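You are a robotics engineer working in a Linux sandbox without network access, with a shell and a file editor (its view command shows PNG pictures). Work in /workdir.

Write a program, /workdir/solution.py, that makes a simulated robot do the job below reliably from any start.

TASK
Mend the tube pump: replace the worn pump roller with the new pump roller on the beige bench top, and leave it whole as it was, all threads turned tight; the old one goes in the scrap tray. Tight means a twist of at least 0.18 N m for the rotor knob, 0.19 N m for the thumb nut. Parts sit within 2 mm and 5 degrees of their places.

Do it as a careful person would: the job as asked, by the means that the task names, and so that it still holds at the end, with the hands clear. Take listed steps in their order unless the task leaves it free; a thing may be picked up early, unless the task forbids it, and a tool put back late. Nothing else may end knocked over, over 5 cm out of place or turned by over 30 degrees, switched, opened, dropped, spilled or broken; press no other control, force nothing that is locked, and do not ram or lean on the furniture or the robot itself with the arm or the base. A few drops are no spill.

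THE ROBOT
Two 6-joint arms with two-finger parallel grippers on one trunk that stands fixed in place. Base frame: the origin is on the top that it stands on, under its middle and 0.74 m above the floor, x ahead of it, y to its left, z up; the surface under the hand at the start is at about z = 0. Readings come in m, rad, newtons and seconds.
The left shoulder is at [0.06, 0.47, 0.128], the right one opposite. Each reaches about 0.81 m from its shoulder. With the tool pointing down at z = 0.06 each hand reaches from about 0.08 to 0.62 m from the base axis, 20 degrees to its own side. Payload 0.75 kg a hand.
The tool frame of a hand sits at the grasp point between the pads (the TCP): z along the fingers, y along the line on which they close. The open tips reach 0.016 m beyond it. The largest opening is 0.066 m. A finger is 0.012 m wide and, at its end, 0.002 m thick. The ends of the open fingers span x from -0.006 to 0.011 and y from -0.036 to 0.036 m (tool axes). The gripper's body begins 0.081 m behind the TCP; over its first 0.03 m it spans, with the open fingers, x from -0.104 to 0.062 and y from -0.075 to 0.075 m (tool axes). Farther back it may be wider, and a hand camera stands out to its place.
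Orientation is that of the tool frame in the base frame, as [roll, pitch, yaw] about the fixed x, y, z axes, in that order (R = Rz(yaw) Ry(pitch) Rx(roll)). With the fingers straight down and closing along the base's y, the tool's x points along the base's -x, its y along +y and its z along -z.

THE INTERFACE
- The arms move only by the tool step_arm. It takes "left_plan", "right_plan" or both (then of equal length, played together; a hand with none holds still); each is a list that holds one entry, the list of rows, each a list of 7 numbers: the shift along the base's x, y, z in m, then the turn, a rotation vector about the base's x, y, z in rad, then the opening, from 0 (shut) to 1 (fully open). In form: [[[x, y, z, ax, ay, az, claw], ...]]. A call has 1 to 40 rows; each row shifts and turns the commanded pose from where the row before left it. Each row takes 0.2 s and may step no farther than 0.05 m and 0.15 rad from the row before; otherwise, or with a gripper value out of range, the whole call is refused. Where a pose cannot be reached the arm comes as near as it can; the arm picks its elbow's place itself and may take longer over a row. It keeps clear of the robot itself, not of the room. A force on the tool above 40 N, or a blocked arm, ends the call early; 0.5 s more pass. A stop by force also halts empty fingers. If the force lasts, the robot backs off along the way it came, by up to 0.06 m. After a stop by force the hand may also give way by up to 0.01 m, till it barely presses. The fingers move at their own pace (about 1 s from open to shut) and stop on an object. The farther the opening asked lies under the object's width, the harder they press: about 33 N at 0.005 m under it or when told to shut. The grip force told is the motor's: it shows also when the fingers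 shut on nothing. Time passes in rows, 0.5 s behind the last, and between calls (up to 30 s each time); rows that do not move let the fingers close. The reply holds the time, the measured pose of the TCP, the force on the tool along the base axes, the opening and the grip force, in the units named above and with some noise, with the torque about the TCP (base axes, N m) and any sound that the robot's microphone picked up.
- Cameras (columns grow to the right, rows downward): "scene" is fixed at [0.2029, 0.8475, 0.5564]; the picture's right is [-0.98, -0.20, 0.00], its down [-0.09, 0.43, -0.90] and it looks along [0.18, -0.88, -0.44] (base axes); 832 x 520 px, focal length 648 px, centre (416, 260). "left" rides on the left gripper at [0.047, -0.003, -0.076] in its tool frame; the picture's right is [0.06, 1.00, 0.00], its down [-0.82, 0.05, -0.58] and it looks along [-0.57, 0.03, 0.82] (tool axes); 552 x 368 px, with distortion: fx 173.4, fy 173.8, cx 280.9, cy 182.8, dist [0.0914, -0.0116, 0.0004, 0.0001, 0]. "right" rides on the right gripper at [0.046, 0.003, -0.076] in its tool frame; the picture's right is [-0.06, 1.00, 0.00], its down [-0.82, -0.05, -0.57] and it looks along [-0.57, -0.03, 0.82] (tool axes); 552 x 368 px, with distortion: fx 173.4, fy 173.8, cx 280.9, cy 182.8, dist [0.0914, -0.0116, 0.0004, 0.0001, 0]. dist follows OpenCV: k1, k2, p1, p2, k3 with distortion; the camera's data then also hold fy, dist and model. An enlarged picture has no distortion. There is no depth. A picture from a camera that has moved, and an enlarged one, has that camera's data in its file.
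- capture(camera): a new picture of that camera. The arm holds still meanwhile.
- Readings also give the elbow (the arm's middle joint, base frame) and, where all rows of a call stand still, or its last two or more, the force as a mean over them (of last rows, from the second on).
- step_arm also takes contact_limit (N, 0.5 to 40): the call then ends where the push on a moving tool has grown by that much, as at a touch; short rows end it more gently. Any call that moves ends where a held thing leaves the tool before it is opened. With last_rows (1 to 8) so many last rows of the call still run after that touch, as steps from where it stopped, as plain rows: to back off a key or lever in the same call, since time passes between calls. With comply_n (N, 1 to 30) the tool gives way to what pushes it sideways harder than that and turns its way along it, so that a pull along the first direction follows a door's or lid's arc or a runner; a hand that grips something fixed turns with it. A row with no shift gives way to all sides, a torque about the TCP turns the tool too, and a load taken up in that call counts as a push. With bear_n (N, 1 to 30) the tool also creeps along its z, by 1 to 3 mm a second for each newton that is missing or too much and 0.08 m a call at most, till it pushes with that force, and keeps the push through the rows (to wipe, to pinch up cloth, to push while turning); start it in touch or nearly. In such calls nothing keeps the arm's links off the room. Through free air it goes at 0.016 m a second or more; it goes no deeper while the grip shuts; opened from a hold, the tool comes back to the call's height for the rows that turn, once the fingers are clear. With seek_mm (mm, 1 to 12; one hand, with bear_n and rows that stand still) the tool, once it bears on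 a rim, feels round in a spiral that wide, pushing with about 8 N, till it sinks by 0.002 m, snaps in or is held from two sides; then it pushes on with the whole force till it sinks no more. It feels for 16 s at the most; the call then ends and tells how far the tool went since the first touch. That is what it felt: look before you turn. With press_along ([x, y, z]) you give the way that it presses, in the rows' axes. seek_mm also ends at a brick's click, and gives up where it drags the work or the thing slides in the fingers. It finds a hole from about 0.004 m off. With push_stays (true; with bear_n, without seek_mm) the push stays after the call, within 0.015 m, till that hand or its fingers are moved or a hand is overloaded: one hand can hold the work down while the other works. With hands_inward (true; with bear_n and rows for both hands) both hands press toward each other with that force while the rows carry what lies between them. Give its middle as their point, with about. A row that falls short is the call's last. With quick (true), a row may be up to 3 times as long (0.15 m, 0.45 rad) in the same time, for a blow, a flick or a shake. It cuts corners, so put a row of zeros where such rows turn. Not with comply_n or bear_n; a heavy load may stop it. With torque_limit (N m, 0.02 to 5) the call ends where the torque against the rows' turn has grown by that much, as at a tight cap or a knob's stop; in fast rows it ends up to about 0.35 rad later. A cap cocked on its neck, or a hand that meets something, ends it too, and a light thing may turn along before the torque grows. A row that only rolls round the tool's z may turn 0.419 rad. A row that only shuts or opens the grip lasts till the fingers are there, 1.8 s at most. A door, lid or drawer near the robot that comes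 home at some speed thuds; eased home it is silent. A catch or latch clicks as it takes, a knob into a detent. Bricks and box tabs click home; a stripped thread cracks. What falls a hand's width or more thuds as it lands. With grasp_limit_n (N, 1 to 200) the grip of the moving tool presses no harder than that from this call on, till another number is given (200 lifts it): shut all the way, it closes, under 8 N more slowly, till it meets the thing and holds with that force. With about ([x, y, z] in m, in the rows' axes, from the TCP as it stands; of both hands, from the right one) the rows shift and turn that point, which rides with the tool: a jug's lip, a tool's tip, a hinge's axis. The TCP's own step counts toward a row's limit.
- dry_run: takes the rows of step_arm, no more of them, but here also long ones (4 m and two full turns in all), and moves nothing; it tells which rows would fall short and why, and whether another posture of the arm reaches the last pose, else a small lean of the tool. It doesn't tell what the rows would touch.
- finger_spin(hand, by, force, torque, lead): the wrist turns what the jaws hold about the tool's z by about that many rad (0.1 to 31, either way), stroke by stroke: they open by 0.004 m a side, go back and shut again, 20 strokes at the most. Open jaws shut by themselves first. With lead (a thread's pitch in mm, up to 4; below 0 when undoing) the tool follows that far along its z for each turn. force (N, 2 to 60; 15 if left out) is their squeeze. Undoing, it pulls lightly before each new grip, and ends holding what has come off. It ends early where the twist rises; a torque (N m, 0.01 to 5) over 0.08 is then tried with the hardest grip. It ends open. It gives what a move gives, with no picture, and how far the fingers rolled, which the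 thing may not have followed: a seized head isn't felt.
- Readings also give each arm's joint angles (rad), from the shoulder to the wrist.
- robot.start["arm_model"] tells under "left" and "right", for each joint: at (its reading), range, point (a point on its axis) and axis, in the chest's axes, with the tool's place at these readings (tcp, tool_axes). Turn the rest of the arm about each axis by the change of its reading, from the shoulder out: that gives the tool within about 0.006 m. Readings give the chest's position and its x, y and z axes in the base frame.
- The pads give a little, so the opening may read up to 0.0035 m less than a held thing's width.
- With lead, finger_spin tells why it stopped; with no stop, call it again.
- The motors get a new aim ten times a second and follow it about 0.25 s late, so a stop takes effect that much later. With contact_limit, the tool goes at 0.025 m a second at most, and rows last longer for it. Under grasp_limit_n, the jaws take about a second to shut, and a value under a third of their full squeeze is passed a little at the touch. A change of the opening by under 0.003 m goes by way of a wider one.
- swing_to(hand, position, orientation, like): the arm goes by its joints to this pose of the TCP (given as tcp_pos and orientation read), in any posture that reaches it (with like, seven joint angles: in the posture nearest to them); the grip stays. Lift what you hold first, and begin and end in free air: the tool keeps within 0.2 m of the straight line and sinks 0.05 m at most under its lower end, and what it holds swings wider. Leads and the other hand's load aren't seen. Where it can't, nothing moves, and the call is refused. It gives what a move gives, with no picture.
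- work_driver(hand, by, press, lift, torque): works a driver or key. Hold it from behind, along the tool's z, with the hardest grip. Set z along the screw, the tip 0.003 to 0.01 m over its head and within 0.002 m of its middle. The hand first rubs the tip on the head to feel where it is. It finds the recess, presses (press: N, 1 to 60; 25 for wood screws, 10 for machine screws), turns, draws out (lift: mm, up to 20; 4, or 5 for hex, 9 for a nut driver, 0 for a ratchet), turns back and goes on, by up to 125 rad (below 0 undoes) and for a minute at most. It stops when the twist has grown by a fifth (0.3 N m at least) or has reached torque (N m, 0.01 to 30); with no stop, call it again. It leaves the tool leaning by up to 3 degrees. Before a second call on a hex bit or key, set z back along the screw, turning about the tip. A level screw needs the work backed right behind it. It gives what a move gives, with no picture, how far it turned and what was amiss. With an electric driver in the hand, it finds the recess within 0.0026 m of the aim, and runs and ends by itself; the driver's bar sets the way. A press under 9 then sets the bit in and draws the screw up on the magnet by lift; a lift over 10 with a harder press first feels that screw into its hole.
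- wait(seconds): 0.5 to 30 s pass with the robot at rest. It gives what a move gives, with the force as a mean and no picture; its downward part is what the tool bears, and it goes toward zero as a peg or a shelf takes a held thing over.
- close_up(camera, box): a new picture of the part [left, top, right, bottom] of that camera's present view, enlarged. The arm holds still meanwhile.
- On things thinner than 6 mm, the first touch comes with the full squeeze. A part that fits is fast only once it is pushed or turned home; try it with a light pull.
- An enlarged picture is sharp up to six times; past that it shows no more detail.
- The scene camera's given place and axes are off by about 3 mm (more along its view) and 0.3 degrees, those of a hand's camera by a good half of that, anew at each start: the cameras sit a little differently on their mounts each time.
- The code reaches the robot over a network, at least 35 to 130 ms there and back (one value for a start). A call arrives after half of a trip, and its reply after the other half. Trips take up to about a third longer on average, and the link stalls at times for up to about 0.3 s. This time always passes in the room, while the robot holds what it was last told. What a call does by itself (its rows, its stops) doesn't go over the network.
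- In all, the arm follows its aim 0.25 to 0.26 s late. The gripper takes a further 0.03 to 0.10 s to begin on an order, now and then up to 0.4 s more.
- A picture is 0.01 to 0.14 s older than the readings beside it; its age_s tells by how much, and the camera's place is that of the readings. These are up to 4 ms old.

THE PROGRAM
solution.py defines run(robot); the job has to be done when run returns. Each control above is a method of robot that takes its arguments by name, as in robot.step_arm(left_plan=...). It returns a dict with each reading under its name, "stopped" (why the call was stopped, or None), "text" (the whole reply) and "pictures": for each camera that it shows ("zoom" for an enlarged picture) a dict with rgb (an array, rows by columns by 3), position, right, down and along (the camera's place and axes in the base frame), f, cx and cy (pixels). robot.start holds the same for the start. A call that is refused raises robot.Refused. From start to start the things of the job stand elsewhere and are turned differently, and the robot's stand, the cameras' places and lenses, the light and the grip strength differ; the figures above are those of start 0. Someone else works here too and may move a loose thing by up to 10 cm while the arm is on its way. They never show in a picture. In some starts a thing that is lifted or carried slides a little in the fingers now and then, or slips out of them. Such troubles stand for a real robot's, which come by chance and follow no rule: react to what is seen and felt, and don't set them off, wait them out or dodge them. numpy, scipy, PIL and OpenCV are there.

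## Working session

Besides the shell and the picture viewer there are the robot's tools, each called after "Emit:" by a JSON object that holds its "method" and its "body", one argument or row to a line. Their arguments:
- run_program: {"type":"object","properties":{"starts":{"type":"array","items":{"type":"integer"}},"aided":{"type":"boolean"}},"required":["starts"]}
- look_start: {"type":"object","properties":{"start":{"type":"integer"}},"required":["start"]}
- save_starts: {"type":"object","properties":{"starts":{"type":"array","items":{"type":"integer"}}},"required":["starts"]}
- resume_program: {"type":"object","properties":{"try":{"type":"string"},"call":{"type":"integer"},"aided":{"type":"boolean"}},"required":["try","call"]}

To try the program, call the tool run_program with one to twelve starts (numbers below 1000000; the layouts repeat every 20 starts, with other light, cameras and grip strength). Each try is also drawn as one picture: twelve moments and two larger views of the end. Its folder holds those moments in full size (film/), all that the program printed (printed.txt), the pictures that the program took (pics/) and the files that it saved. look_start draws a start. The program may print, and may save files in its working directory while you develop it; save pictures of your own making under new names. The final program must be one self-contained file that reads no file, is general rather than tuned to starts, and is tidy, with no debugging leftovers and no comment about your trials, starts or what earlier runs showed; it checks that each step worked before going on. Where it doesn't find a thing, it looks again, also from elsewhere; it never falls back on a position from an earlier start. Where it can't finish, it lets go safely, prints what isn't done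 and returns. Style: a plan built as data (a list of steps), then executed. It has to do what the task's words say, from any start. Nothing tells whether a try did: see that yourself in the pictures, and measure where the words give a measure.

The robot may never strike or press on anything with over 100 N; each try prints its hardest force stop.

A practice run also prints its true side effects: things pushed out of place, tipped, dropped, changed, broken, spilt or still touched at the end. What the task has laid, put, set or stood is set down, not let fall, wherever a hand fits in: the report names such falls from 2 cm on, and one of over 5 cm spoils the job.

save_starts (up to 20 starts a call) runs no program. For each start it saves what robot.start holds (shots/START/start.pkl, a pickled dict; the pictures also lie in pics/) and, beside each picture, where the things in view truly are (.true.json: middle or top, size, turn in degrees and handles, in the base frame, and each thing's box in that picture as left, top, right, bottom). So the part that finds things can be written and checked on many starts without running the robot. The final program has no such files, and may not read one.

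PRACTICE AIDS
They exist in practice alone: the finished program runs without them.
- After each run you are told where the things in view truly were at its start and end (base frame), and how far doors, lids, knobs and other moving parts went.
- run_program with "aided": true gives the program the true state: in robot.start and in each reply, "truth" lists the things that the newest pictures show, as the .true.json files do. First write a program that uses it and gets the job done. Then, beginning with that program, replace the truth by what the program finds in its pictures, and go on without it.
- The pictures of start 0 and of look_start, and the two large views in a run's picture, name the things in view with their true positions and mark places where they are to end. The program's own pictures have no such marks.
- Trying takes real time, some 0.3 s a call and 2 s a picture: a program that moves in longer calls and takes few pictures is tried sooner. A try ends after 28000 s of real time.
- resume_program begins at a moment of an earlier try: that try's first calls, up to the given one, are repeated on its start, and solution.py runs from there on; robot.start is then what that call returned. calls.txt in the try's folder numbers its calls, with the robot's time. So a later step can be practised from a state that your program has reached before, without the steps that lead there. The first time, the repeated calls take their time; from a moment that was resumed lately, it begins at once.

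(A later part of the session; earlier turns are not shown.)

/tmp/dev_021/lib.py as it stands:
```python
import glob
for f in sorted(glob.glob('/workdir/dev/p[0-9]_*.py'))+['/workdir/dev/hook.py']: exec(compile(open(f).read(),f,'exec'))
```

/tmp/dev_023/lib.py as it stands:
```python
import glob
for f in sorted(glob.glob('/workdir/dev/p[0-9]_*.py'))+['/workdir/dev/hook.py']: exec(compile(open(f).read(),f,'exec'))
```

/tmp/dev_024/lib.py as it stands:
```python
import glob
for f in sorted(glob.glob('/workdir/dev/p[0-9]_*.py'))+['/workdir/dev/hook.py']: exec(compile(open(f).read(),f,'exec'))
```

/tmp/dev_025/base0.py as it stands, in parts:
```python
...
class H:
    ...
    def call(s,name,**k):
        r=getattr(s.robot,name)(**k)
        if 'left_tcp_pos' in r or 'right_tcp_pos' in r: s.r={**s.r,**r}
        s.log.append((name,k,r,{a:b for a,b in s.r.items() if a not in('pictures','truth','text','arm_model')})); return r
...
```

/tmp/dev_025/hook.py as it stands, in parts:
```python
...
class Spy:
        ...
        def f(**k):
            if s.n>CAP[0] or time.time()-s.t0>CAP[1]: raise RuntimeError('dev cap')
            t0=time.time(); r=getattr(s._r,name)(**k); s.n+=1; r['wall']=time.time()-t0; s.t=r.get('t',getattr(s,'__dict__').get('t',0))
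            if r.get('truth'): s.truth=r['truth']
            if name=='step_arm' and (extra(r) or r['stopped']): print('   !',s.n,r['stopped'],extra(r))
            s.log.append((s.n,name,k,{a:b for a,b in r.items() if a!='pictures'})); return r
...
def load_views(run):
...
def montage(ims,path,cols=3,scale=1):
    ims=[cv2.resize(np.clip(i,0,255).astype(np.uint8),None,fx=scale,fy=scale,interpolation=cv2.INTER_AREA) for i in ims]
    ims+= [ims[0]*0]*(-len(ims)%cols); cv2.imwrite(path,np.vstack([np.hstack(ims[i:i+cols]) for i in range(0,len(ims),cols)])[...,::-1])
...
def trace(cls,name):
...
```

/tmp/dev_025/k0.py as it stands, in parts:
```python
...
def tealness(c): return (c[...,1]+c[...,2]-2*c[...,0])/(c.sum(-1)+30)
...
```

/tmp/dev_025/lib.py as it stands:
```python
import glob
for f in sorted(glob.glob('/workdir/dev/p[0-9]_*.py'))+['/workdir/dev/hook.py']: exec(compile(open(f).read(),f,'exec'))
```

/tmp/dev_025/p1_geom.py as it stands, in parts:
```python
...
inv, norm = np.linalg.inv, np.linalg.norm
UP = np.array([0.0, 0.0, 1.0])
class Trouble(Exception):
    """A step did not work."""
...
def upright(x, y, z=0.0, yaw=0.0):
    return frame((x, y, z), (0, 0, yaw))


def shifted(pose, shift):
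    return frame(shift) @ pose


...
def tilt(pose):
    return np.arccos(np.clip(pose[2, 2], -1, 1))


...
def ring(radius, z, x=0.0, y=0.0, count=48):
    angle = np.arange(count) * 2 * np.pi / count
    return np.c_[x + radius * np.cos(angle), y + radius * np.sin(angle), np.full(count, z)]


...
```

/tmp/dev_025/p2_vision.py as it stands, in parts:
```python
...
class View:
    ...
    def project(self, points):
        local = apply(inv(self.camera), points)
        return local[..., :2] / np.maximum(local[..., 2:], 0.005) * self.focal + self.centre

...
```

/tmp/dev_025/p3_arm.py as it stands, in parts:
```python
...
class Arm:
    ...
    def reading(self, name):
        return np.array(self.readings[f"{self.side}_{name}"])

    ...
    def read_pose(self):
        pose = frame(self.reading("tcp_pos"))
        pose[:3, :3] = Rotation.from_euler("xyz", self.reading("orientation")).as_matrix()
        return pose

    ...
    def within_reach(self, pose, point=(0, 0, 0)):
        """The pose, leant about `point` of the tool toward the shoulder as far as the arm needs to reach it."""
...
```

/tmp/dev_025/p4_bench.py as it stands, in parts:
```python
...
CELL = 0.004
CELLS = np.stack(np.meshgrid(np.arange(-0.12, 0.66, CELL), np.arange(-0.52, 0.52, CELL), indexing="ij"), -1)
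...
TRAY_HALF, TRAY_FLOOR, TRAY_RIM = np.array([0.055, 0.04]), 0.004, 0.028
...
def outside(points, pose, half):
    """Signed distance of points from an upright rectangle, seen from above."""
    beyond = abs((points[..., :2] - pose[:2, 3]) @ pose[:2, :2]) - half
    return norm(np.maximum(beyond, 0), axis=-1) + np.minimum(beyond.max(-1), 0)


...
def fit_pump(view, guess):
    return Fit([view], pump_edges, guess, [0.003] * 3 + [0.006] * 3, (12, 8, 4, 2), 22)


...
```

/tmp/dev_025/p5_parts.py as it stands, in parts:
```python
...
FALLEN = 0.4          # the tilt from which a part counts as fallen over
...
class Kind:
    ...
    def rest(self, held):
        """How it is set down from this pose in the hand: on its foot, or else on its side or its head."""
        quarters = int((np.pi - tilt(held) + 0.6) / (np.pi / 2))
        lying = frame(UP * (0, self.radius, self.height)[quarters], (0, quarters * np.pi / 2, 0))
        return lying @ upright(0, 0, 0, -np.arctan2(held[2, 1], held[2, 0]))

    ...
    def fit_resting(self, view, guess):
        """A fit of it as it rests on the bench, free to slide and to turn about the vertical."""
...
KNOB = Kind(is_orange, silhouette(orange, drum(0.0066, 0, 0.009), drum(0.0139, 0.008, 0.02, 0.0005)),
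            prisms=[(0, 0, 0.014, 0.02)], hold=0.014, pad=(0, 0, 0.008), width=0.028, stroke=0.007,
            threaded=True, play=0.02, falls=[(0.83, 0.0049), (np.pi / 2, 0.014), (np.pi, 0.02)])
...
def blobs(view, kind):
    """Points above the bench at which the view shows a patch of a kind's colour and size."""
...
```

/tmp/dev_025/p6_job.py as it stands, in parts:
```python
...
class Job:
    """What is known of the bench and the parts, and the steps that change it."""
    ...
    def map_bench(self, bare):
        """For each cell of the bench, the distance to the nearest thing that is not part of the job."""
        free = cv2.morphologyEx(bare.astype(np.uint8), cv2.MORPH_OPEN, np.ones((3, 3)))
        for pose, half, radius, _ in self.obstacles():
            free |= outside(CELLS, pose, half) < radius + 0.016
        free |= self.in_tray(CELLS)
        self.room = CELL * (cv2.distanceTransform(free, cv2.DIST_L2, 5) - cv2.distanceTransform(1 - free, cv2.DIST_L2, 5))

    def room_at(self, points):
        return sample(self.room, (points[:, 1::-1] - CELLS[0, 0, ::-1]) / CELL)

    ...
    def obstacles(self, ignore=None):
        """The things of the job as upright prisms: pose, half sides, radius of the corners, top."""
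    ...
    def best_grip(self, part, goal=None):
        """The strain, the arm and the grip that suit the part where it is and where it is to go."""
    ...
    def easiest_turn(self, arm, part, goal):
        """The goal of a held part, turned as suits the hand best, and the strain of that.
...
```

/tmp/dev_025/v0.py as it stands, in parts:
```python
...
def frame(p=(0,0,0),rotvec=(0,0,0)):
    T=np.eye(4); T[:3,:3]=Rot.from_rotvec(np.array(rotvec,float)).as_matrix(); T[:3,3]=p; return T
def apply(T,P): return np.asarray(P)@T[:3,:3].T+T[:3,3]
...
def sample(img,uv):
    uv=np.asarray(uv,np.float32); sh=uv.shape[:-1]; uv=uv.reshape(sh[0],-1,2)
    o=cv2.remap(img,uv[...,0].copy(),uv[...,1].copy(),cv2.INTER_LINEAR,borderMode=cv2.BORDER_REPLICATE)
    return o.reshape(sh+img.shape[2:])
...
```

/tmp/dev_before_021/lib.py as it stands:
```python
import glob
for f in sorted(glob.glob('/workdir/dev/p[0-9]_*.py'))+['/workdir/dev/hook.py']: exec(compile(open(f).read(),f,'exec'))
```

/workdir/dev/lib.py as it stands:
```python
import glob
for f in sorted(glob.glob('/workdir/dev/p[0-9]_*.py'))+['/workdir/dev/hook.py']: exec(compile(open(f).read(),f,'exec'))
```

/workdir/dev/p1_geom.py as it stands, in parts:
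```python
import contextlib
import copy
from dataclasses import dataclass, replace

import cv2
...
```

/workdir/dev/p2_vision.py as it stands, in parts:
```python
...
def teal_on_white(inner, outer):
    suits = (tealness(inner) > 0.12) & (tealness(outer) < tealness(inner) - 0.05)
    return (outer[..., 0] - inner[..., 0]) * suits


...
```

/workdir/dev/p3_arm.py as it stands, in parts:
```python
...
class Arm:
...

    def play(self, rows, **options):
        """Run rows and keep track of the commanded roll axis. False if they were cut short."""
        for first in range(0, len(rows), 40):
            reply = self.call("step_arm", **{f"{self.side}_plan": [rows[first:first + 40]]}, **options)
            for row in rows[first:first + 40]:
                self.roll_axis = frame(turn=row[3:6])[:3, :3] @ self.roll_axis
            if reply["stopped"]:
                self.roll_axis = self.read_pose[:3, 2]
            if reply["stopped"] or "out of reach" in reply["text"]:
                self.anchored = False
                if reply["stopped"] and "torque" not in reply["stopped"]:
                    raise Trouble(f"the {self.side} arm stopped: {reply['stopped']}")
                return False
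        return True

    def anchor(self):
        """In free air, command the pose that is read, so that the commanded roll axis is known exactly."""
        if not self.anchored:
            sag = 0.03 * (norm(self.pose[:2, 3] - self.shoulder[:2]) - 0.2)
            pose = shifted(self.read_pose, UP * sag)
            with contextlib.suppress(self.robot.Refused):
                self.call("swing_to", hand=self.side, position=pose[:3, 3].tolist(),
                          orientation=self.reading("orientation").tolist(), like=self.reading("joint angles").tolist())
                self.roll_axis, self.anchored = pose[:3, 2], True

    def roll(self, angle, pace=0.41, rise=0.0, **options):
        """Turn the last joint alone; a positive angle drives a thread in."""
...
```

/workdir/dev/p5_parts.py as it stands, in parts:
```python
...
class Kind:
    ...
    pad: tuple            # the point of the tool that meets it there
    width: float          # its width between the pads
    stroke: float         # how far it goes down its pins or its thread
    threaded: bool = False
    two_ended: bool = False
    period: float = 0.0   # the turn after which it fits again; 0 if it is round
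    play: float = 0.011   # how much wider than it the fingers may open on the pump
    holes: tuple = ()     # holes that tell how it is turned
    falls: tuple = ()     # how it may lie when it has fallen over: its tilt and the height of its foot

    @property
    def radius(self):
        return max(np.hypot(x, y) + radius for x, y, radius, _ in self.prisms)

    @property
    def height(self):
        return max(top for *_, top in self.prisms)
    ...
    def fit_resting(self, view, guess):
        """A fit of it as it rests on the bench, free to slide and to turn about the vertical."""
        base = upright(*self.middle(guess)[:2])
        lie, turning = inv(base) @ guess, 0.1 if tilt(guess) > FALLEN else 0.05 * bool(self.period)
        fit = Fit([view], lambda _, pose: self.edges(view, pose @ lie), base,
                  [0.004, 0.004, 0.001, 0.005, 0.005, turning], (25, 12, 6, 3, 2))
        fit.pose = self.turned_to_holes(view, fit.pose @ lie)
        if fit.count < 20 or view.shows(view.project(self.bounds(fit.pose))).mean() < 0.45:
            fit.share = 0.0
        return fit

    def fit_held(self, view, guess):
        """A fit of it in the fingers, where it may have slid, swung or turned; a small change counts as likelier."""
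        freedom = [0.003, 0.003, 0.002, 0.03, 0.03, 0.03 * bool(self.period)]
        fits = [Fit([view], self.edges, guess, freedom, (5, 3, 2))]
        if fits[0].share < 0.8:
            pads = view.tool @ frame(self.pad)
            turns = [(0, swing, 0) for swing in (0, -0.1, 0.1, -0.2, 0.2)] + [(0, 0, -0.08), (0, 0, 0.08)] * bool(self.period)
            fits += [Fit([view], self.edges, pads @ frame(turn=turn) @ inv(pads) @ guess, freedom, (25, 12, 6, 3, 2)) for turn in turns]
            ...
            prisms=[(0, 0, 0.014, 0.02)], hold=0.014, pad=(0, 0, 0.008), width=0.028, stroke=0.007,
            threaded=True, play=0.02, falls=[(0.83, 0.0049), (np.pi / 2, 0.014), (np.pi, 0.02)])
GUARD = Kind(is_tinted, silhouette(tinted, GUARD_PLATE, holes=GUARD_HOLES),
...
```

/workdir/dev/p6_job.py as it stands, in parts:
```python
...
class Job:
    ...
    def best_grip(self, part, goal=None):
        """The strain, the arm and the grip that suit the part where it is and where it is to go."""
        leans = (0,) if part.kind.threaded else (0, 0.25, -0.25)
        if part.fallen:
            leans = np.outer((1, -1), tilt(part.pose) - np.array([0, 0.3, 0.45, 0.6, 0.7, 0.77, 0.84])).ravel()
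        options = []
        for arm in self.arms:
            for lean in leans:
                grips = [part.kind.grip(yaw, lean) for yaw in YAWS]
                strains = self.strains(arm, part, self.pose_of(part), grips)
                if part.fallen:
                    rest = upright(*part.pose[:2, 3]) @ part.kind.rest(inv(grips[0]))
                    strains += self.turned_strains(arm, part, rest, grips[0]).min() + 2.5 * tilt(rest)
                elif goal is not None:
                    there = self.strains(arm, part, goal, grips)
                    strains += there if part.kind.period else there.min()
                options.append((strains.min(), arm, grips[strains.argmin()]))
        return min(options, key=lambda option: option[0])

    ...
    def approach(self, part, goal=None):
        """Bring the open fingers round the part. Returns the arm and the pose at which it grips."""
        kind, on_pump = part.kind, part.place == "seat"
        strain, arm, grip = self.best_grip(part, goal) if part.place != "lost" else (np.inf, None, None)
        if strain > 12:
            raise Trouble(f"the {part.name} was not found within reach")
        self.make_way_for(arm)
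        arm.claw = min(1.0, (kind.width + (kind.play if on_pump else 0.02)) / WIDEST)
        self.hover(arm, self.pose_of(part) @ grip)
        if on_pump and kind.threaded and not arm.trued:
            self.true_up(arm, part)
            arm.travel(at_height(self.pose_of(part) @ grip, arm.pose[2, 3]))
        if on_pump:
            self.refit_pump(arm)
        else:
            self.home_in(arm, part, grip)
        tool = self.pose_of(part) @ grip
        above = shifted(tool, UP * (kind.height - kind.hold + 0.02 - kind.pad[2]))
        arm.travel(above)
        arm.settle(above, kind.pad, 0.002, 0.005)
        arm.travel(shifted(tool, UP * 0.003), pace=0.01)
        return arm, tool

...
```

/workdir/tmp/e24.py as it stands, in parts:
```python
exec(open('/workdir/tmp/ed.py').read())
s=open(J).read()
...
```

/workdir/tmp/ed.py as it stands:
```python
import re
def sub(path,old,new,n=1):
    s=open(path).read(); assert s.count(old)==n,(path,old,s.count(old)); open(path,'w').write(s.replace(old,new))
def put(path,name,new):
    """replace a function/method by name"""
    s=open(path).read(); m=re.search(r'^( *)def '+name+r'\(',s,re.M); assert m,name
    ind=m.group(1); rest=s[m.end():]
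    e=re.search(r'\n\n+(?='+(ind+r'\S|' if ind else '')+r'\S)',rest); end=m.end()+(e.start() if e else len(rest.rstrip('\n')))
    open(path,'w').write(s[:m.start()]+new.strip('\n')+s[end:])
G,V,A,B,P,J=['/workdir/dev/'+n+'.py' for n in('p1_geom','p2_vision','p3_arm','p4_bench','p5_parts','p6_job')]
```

```bash
cd /workdir && grep -h "out of reach" runs/02[45]*/trace.txt | sed 's/.*out of reach/out of reach/' | cut -c1-170 | sed 's/row [0-9]*/row N/g' | sort | uniq -c | sort -rn | head -12
python3 - <<'E'
exec(open('/workdir/tmp/ed.py').read())
sub(G,"import copy\n","import copy\nimport re\n")
put(A,'play','''
    def play(self, rows, **options):
        """Run rows, also those after one that falls short, and keep track of the commanded roll axis.

        False if a twist ended them early.
        """
        for _ in range(len(rows) // 40 + 8):
            reply = self.call("step_arm", **{f"{self.side}_plan": [rows[:40]]}, **options)
            short = re.search(r"out of reach.*?row (\\d+)", reply["text"])
            done = int(short[1]) if short else 40
            for row in rows[:done]:
                self.roll_axis = frame(turn=row[3:6])[:3, :3] @ self.roll_axis
            self.anchored &= not (short or reply["stopped"])
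            if reply["stopped"]:
                self.roll_axis = self.read_pose[:3, 2]
                if "torque" in reply["stopped"]:
                    return False
                raise Trouble(f"the {self.side} arm stopped: {reply['stopped']}")
            rows = rows[done:]
            if not rows:
                return True
        raise Trouble(f"the {self.side} arm cannot go that way")
''')
put(A,'anchor','''
    def anchor(self):
        """In free air, command the present pose outright, so that the commanded roll axis is known exactly."""
        if not self.anchored:
            sag = 0.03 * (norm(self.pose[:2, 3] - self.shoulder[:2]) - 0.2)
            pose = self.read_pose @ inv(self.pose) @ self.within_reach(shifted(self.pose, UP * sag))
            with contextlib.suppress(self.robot.Refused):
                self.call("swing_to", hand=self.side, position=pose[:3, 3].tolist(), like=self.reading("joint angles").tolist(),
                          orientation=Rotation.from_matrix(pose[:3, :3]).as_euler("xyz").tolist())
                self.roll_axis, self.anchored = pose[:3, 2], True
''')
E
cat > tmp/f8.py <<'E'
exec(open('/workdir/dev/lib.py').read())
import glob
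from multiprocessing import Pool
def mk(a,b,k):
    def rule(inner,outer): return k*(outer[...,0]-inner[...,0])*((tealness(inner)>a)&(tealness(outer)<tealness(inner)-b))
    return rule
RULES=dict(old=mk(.12,.05,1),a=mk(.07,.04,1),b=mk(.04,.03,1),c=mk(.07,.03,1.5))
def run(d):
    out=[]
    V=[v for v in load_views(d) if any(f[0]=='fit_pump' for f in getattr(v,'fits',[]))]
    for v in V[:12]+V[12::8]:
        g=next(f for f in v.fits if f[0]=='fit_pump')[1]; r=[]
        for n,rule in RULES.items():
            globals()['teal_on_white']=rule; f=fit_pump(v,g); r.append((f.count,apply(f.pose,[(-.05,0,.14),(.05,0,.14)])))
        out.append([c for c,_ in r]+[norm((p-r[0][1])[:,:2],axis=1).max()*1000 for _,p in r[1:]])
    return np.array(out)
if __name__=='__main__':
    D=sorted(glob.glob('runs/025_start*'))
    with Pool(2) as p:
        for d,o in zip(D,p.map(run,D)): print(d[-2:],len(o),'min',o[:,:4].min(0),'med',np.median(o[:,:4],axis=0),'diff max',o[:,4:].max(0).round(1),'med',np.median(o[:,4:],axis=0).round(2))
E
time python3 tmp/f8.py
```

```text
      5 out of reach, approached as far as the arm can: row N (row N: the arm would meet the robot's body; short by 0.015 m and 0.0 rad)
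      3 out of reach, approached as far as the arm can: row N (row N: the arm is stretched; short by 0.007 m and 0.07 rad)
      3 out of reach, approached as far as the arm can: row N (row N: the arm is stretched; short by 0.004 m and 0.017 rad)
      3 out of reach, approached as far as the arm can: row N (row N: the arm is stretched; short by 0.002 m and 0.401 rad)
      2 out of reach, approached as far as the arm can: row N (row N: the arm would meet the robot's body; short by 0.014 m and 0.0 rad)
      2 out of reach, approached as far as the arm can: row N (row N: the arm is stretched; short by 0.003 m and 0.0 rad)
      2 out of reach, approached as far as the arm can: row N (row N: the arm is stretched; short by 0.002 m and 0.332 rad)
      2 out of reach, approached as far as the arm can: row N (row N: the arm is stretched; short by 0.002 m and 0.14 rad)
      2 out of reach, approached as far as the arm can: row N (row N: the arm is stretched; short by 0.002 m and 0.07 rad)
      1 out of reach, approached as far as the arm can: row N (row N: the arm would meet the robot's body; short by 0.009 m and 0.0 rad)
      1 out of reach, approached as far as the arm can: row N (row N: the arm would meet the robot's body; short by 0.005 m and 0.017 rad)
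      1 out of reach, approached as far as the arm can: row N (row N: the arm is stretched; short by 0.008 m and 0.14 rad)
40 20 min [129. 136. 137. 137.] med [155.  166.  168.  169.5] diff max [0.1 0.2 0.1] med [0.02 0.03 0.04]
43 20 min [139. 140. 129. 140.] med [168.5 176.  181.  183. ] diff max [0.2 1.6 0.3] med [0.04 0.08 0.06]
44 15 min [153. 165. 167. 167.] med [164. 175. 177. 180.] diff max [0.1 0.1 0.1] med [0.03 0.04 0.04]
45 14 min [112. 116. 117. 122.] med [119.5 140.  144.  143.5] diff max [0.1 0.1 0.1] med [0.03 0.03 0.03]
46 23 min [143. 149. 159. 163.] med [167. 175. 179. 182.] diff max [0.1 0.2 0.1] med [0.03 0.05 0.05]
48 20 min [  8. 115. 116. 116.] med [160.  186.5 192.  188. ] diff max [2. 2. 2.] med [0.05 0.05 0.07]
49 20 min [126. 132. 133. 134.] med [163.5 173.  180.  180.5] diff max [0.1 0.2 0.2] med [0.04 0.05 0.05]
50 20 min [118. 127. 131. 131.] med [169.5 179.5 185.  185. ] diff max [0.2 0.2 0.2] med [0.03 0.03 0.03]
51 15 min [146. 162. 163. 170.] med [160. 178. 182. 181.] diff max [0.1 0.1 0.1] med [0.04 0.05 0.05]
52 17 min [137. 148. 156. 159.] med [162. 169. 171. 174.] diff max [0.1 0.1 0.1] med [0.06 0.08 0.08]
56 15 min [138. 168. 171. 169.] med [163. 169. 175. 174.] diff max [0.1 0.2 0.1] med [0.04 0.05 0.05]
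58 20 min [122. 127. 130. 130.] med [133.  155.  162.5 162.5] diff max [0.1 0.1 0.1] med [0.03 0.04 0.04]
real	0m46.552s
user	1m23.152s
sys	0m5.806s
```

```bash
cd /workdir && cat > tmp/f9.py <<'E'
exec(open('/workdir/dev/lib.py').read())
import glob,re
from multiprocessing import Pool
def run(d):
    out=[]; T=open(d+'/trace.txt').read(); calls=[int(m) for m in re.findall(r'\[\d+-(\d+) t\d+\] sight\(\w+ knob\) True',T)]
    for v in load_views(d):
        if v.n not in calls: continue
        t=[x for x in v.truth if x['name']=='rotor knob']
        if not t or 20<t[0]['tilt']<160: continue
        pl=min(blobs(v,KNOB) or [None],key=lambda p:0 if p is None else norm(p[:2]-t[0]['centre'][:2]))
        if pl is None: continue
        f=KNOB.fit_resting(v,upright(*pl[:2])); top=f.pose
        b=lambda R:sample(view_rgb,v.project(apply(top,np.vstack([ring(r,.02,count=12) for r in R])))).max(-1)
        view_rgb=v.rgb
        out.append((t[0]['tilt']>90,norm(v.camera[:3,3]-top[:3,3]),np.degrees(np.arccos((v.camera[2,3]-.02)/norm(v.camera[:3,3]-top[:3,3]-UP*.02))),f.share,b((.001,.002,.003,.004)).min()/np.median(b((.006,.008,.01)))))
    return out
if __name__=='__main__':
    with Pool(2) as p: R=np.array(sum(p.map(run,sorted(glob.glob('runs/02[45]_start*'))),[]))
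    for k in(0,1):
        r=R[R[:,0]==k]; print(k,len(r),'ratio',np.percentile(r[:,4],[0,2,10,50,90,98,100]).round(2),'share',np.percentile(r[:,3],[0,10,50,90,100]).round(2))
    print(R[R[:,0]==1][np.argsort(-R[R[:,0]==1][:,4])][:8].round(2)); print(R[R[:,0]==0][np.argsort(R[R[:,0]==0][:,4])][:8].round(2))
E
time python3 tmp/f9.py
```

```text
0 141 ratio [0.87 0.89 0.95 0.99 1.   1.   1.  ] share [0.62 0.74 0.87 1.   1.  ]
1 46 ratio [0.18 0.21 0.23 0.33 0.38 0.41 0.42] share [0.43 0.52 0.64 0.9  0.96]
[[ 1.    0.43 24.01  0.71  0.42]
 [ 1.    0.41 14.66  0.88  0.41]
 [ 1.    0.42 18.69  0.87  0.39]
 [ 1.    0.42 18.27  0.91  0.38]
 [ 1.    0.42 18.71  0.85  0.38]
 [ 1.    0.41 14.56  0.84  0.38]
 [ 1.    0.42 21.09  0.91  0.38]
 [ 1.    0.42 19.2   0.92  0.37]]
[[ 0.    0.15 22.21  0.83  0.87]
 [ 0.    0.15 21.72  0.75  0.88]
 [ 0.    0.15 22.33  0.79  0.89]
 [ 0.    0.14 19.32  0.85  0.9 ]
 [ 0.    0.15 20.81  0.77  0.9 ]
 [ 0.    0.15 23.85  0.79  0.92]
 [ 0.    0.15 21.37  0.78  0.92]
 [ 0.    0.13 23.46  0.79  0.92]]
real	1m19.101s
user	2m21.857s
sys	0m8.085s
```

```bash
cd /workdir && python3 - <<'E'
exec(open('/workdir/tmp/ed.py').read())
sub(A,'''            done = int(short[1]) if short else 40
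            for row in rows[:done]:
                self.roll_axis = frame(turn=row[3:6])[:3, :3] @ self.roll_axis
            self.anchored &= not (short or reply["stopped"])
            if reply["stopped"]:
                self.roll_axis = self.read_pose[:3, 2]
                if "torque" in reply["stopped"]:
                    return False
                raise Trouble(f"the {self.side} arm stopped: {reply['stopped']}")
            rows = rows[done:]
''','''            for row in rows[:40]:
                self.roll_axis = frame(turn=row[3:6])[:3, :3] @ self.roll_axis
            if short or reply["stopped"]:
                self.roll_axis, self.anchored = self.read_pose[:3, 2], False
            if reply["stopped"]:
                if "torque" in reply["stopped"]:
                    return False
                raise Trouble(f"the {self.side} arm stopped: {reply['stopped']}")
            rows = rows[int(short[1]) if short else 40:]
''')
sub(V,"(tealness(inner) > 0.12) & (tealness(outer) < tealness(inner) - 0.05)","(tealness(inner) > 0.07) & (tealness(outer) < tealness(inner) - 0.04)")
sub(P,'''    falls: tuple = () ''','''    capped: bool = False  # whether it is bright and plain on top, with a dark bore only in its foot
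    falls: tuple = () ''')
sub(P,"threaded=True, play=0.02,","threaded=True, play=0.02, capped=True,")
sub(P,'''            fit.share = 0.0
        return fit
''','''            fit.share = 0.0
        if self.capped and tilt(guess) < FALLEN and self.shows_bore(view, fit.pose):
            fit.share = 0.0
        return fit

    def shows_bore(self, view, pose):
        middle, rim = (sample(view.rgb, view.project(apply(pose, np.vstack([ring(r, self.height, count=12) for r in radii])))).max(-1)
                       for radii in ((0.001, 0.002, 0.003, 0.004), (0.006, 0.008, 0.01)))
        return middle.min() < 0.65 * np.median(rim)
''')
E
sed -n '/def parking_spot/,/return spot/p' dev/p6_job.py; cat tmp/c7.py; cat dev/lib.py
```

```text
    def parking_spot(self, arm, part, shared):
        """A pose on free bench near the pump that the arm can bring the held part to; if shared, both arms can."""
        cells = CELLS[::2, ::2].reshape(-1, 2)
        room = np.min([self.room_at(cells)] + [outside(cells, pose, half) - radius for pose, half, radius, _ in self.obstacles()], axis=0)
        room = np.min([room, norm(cells, axis=1) - 0.1, outside(cells, self.tray, TRAY_HALF), 0.48 - abs(cells[:, 1])], axis=0)
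        out = np.max([norm(cells - one.shoulder[:2], axis=1) for one in (self.arms if shared else [arm])], axis=0)
        merit = np.minimum(room - part.kind.radius, 0.06) - 0.15 * norm(cells - self.pump[:2, 3], axis=1)
        merit -= np.maximum(out - 0.53, 0) * 5 if shared else 0.3 * np.maximum(abs(out - 0.34) - 0.08, 0)
        options = []
        while len(options) < 8 and all(strain > 1.5 for _, strain in options):
            cell = cells[merit.argmax()]
            options.append(self.easiest_turn(arm, part, upright(*cell) @ part.kind.rest(part.pose)))
            merit[norm(cells - cell, axis=1) < 0.04] = -1
        spot, strain = min(options, key=lambda option: option[1])
        if strain > 8:
            raise Trouble(f"there is no room for the {part.name}")
        return spot
exec(open('/workdir/dev/lib.py').read())
import glob,json
class Rb:
    start=None;Refused=None;n=0
for s in range(20):
    rb=Rb(); rb.start=pickle.load(open(f'shots/{s}/start.pkl','rb')); job=Job(rb); T=[]
    for f in glob.glob(f'shots/{s}/pics/*.true.json'):
        t=json.load(open(f)); T+=t if isinstance(t,list) else t.get('things',t)
    g=lambda n,c=lambda t:True:[upright(*t['centre'][:2],0,np.radians(t['yaw'])) for t in T if t['name']==n and c(t)]
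    job.pump=g('pump drive')[0]; job.tray=(g('scrap tray') or [upright(.25,-.2)])[0]; r=g('pump roller',lambda t:t['centre'][2]<.03)
    p=job.parts['new roller']; p.place='bench'; p.pose=r[0] if r else upright(.2,.2); job.map_bench((CELLS[...,0]<job.pump[0,3]+.13)&(abs(CELLS[...,1])<.4))
    o=[]
    for n in('left nut','right nut','guard','knob','disc','worn roller'):
        p=job.parts[n]; st,a,gr=job.best_grip(p,shifted(job.tray,UP*.004) if 'worn' in n else None); p.place='hand'; p.pose=inv(gr); spot=job.parking_spot(a,p,False) if 'worn' not in n else job.tray; p.place='bench'; p.pose=spot
        o.append(f'{a.side[0]}{st:.1f}'+(f'({p.pose[0,3]*100:.0f},{p.pose[1,3]*100:.0f})' if p.place=='bench' else ''))
    for n in('new roller','disc','knob','guard','left nut','right nut'):
        p=job.parts[n]; st,a,gr=job.best_grip(p,job.pump@p.seat); p.place='seat'; o.append(f'{a.side[0]}{st:.1f}'+(f'({p.pose[0,3]*100:.0f},{p.pose[1,3]*100:.0f})' if p.place=='bench' else ''))
    print(s,mm(job.pump[:2,3]),dg(heading(job.pump)),bool(r),*o)
import glob
for f in sorted(glob.glob('/workdir/dev/p[0-9]_*.py'))+['/workdir/dev/hook.py']: exec(compile(open(f).read(),f,'exec'))
```

```bash
cd /workdir && python3 - <<'E'
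exec(open('/workdir/tmp/ed.py').read())
put(J,'parking_spot','''
    def free_places(self, arm, part, shared=False):
        """The best places on free bench near the pump for this arm or, if shared, for both.

        The way from the part's seat had better not lead over other things.
        """
        cells = CELLS[::2, ::2].reshape(-1, 2)
        room = np.min([self.room_at(cells)] + [outside(cells, pose, half) - radius for pose, half, radius, _ in self.obstacles()], axis=0)
        room = np.min([room, norm(cells, axis=1) - 0.1, outside(cells, self.tray, TRAY_HALF), 0.48 - abs(cells[:, 1])], axis=0)
        out = np.max([norm(cells - one.shoulder[:2], axis=1) for one in (self.arms if shared else [arm])], axis=0)
        way = np.linspace((self.pump @ part.seat)[:2, 3], cells, 12)
        beside = [outside(way, self.tray, TRAY_HALF)] + [norm(way - other.pose[:2, 3], axis=-1) - other.kind.radius
                                                         for other in self.parts.values() if other.place == "bench" and other is not part]
        merit = np.minimum(room - part.kind.radius, 0.06) - 0.15 * norm(cells - self.pump[:2, 3], axis=1)
        merit -= 0.6 * np.clip(part.kind.radius + 0.01 - np.min(beside, axis=(0, 1)), 0, 0.04)
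        merit -= np.maximum(out - 0.53, 0) * 5 if shared else 0.3 * np.maximum(abs(out - 0.34) - 0.08, 0)
        for _ in range(8):
            cell = cells[merit.argmax()]
            yield upright(*cell)
            merit[norm(cells - cell, axis=1) < 0.04] = -1

    def parking_spot(self, arm, part, shared):
        """A pose on free bench that the arm can bring the held part to."""
        options = []
        for place in self.free_places(arm, part, shared):
            options.append(self.easiest_turn(arm, part, place @ part.kind.rest(part.pose)))
            if options[-1][1] < 1.5:
                break
        spot, strain = min(options, key=lambda option: option[1])
        if strain > 8:
            raise Trouble(f"there is no room for the {part.name}")
        return spot
''')
sub(J,"rest = upright(*part.pose[:2, 3]) @ part.kind.rest(inv(grips[0]))","rest = next(self.free_places(arm, part)) @ part.kind.rest(inv(grips[0]))")
sub(J,'''        if strain > 12:
            raise Trouble(f"the {part.name} was not found within reach")''','''        if strain > 20:
            raise Trouble(f"the {part.name} was not found within reach")''')
E
cat > tmp/g1.py <<'E'
exec(open('/workdir/dev/lib.py').read())
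import glob,json
from multiprocessing import Pool
class Rb:
    start=None;Refused=None;n=0
def one(s):
    rb=Rb(); rb.start=pickle.load(open(f'shots/{s}/start.pkl','rb')); job=Job(rb); T=[]
    for f in glob.glob(f'shots/{s}/pics/*.true.json'):
        t=json.load(open(f)); T+=t if isinstance(t,list) else t.get('things',t)
    g=lambda n,c=lambda t:True:[upright(*t['centre'][:2],0,np.radians(t['yaw'])) for t in T if t['name']==n and c(t)]
    job.pump=g('pump drive')[0]; job.tray=(g('scrap tray') or [upright(.25,-.2)])[0]; r=g('pump roller',lambda t:t['centre'][2]<.03)
    p=job.parts['new roller']; p.place='bench'; p.pose=r[0] if r else upright(.2,.2)
    job.map_bench((outside(CELLS,job.pump@frame((0,.3,0)),(.25,.17))>0)&(CELLS[...,0]<.55)&(abs(CELLS[...,1])<.42))
    o=[]; im=np.dstack([np.where(job.room>0,230,150).astype(np.uint8)]*3).copy(); im=cv2.resize(im,None,fx=2,fy=2); px=lambda p:tuple(int(x) for x in ((np.array(p[:2])-CELLS[0,0])/CELL*2)[::-1])
    def draw(ps,c):
        for pose,half,radius,_ in ps: im[cv2.resize((outside(CELLS,pose,half)<radius+.001).astype(np.uint8),None,fx=2,fy=2)>0]=c
    draw(job.obstacles(),(0,120,120))
    for n in('left nut','right nut','guard','knob','disc','worn roller'):
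        p=job.parts[n]; st,a,gr=job.best_grip(p,shifted(job.tray,UP*.004) if 'worn' in n else None); p.place='hand'; p.pose=inv(gr); spot=job.parking_spot(a,p,False) if 'worn' not in n else job.tray; p.place='bench'; p.pose=spot
        o.append(f'{a.side[0]}{st:.1f}'); c=dict(guard=(100,150,200),knob=(255,120,0),disc=(90,90,90)).get(n,(0,0,0))
        draw([(spot,(x,y),r,0) for x,y,r,_ in p.kind.prisms],c); cv2.line(im,px((job.pump@p.seat)[:2,3]),px(spot[:2,3]),c,1)
    for n in('new roller','disc','knob','guard','left nut','right nut'):
        p=job.parts[n]; st,a,gr=job.best_grip(p,job.pump@p.seat); p.place='seat'; o.append(f'{a.side[0]}{st:.1f}')
    print(s,*o,flush=True); return im[::-1,::-1]
if __name__=='__main__':
    with Pool(2) as p: montage(p.map(one,range(20)),'tmp/a.png',5,.62)
E
time python3 tmp/g1.py
```

```text
0 l0.1 r0.5 l0.1 l0.1 l0.2 r1.5 r1.8 l0.3 l0.2 l0.2 l0.2 r0.6
3 l0.1 r0.5 l0.1 l0.1 l0.2 r1.7 l0.9 l0.3 l0.2 l0.2 l0.2 r0.6
1 l0.3 r0.3 l0.4 l0.8 l0.5 r1.0 l1.0 l0.8 l0.9 l0.6 l0.3 r0.4
4 l0.1 r0.1 r0.3 r0.3 r0.4 r0.6 l0.7 r0.5 r0.4 r0.5 l0.2 r0.2
2 l0.1 r0.1 r0.2 r0.1 r0.2 r0.8 l0.6 r0.3 r0.2 r0.2 l0.2 r0.2
5 l0.1 l0.1 l0.1 l0.1 l0.2 r2.0 l6.4 l0.3 l0.2 l0.2 l0.2 l0.4
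6 l0.3 r0.3 r0.4 r0.8 r0.5 r1.0 l1.0 r0.8 r0.9 r0.6 l0.4 r0.3
9 l0.1 r0.5 l0.1 l0.1 l0.2 r1.7 l0.5 l0.4 l0.2 l0.2 l0.2 r0.6
7 l0.1 r0.5 l0.1 l0.1 l0.2 r1.5 r1.5 l0.3 l0.2 l0.2 l0.2 r0.5
10 l0.3 r0.3 l0.4 l0.8 l0.5 r1.0 l1.0 l0.8 l0.9 l0.7 l0.4 r0.4
11 l0.1 r0.2 l0.1 l0.1 l0.2 r1.0 l0.6 l0.3 l0.6 l0.2 l0.2 r0.3
8 l0.1 r0.1 r0.2 r0.1 r0.2 r0.6 l0.6 r0.4 r0.2 r0.2 l0.2 r0.2
15 l0.1 r0.5 l0.1 l0.1 l0.2 r1.5 l0.9 l0.3 l0.2 l0.2 l0.2 r0.5
12 l0.1 r0.2 l0.1 l0.1 l0.2 r1.0 l0.5 l0.3 l0.2 l0.2 l0.2 r0.3
16 l0.3 r0.3 l0.4 l0.8 l0.5 r1.0 l1.1 l0.8 l0.9 l0.7 l0.3 r0.4
13 l0.1 r0.5 l0.1 l0.1 l0.2 r1.5 l0.5 l0.3 l0.2 l0.2 l0.2 r0.6
17 l0.1 r0.5 l0.1 l0.1 l0.2 r1.5 l0.6 l0.3 l0.2 l0.2 l0.2 r0.6
14 l0.1 r0.5 l0.1 l0.1 l0.2 r1.5 l1.3 l0.3 l0.2 l0.2 l0.2 r0.6
18 l0.1 r1.0 l0.2 l0.2 l0.3 r1.8 l0.6 l0.4 l0.3 l0.3 l0.2 r1.1
19 l0.1 r0.1 r0.2 r0.1 r0.2 r0.6 l0.6 r0.3 r0.4 r0.2 l0.2 r0.2
real	2m56.361s
user	5m4.184s
sys	0m1.612s
```

View /workdir/tmp/a.png

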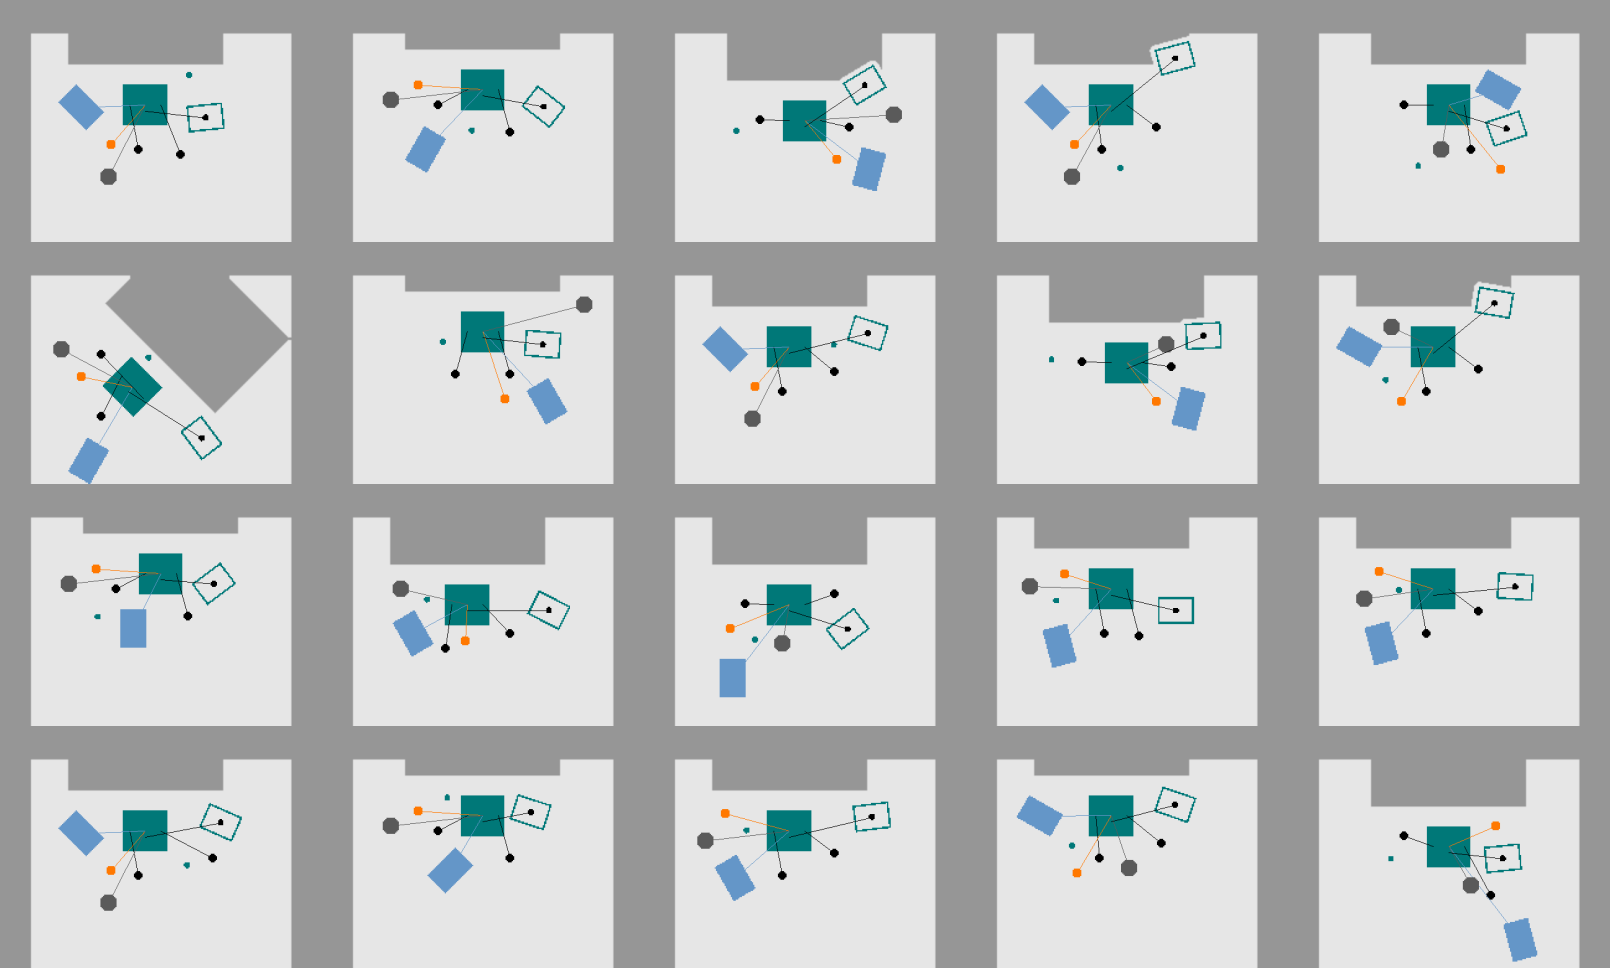

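```bash
cd /workdir && wc -l dev/p[0-9]_*.py && cat dev/build.sh
```

```text
  100 dev/p1_geom.py
  236 dev/p2_vision.py
  317 dev/p3_arm.py
   73 dev/p4_bench.py
  169 dev/p5_parts.py
  671 dev/p6_job.py
 1566 total
# usage: build.sh [statefile stepindex]
cd /workdir; cat dev/p[0-9]_*.py dev/hook.py dev/x3.py > solution.py
if [ -n "$1" ]; then R="execute(robot,restore('$1',robot),PLAN[$2:$3])"; else R="_run(robot)"; fi
python3 - "$R" <<'P'
import sys,ast
s=open('/workdir/solution.py').read().replace('    RESUME','    '+sys.argv[1]); ast.parse(s); open('/workdir/solution.py','w').write(s)
P
date
```

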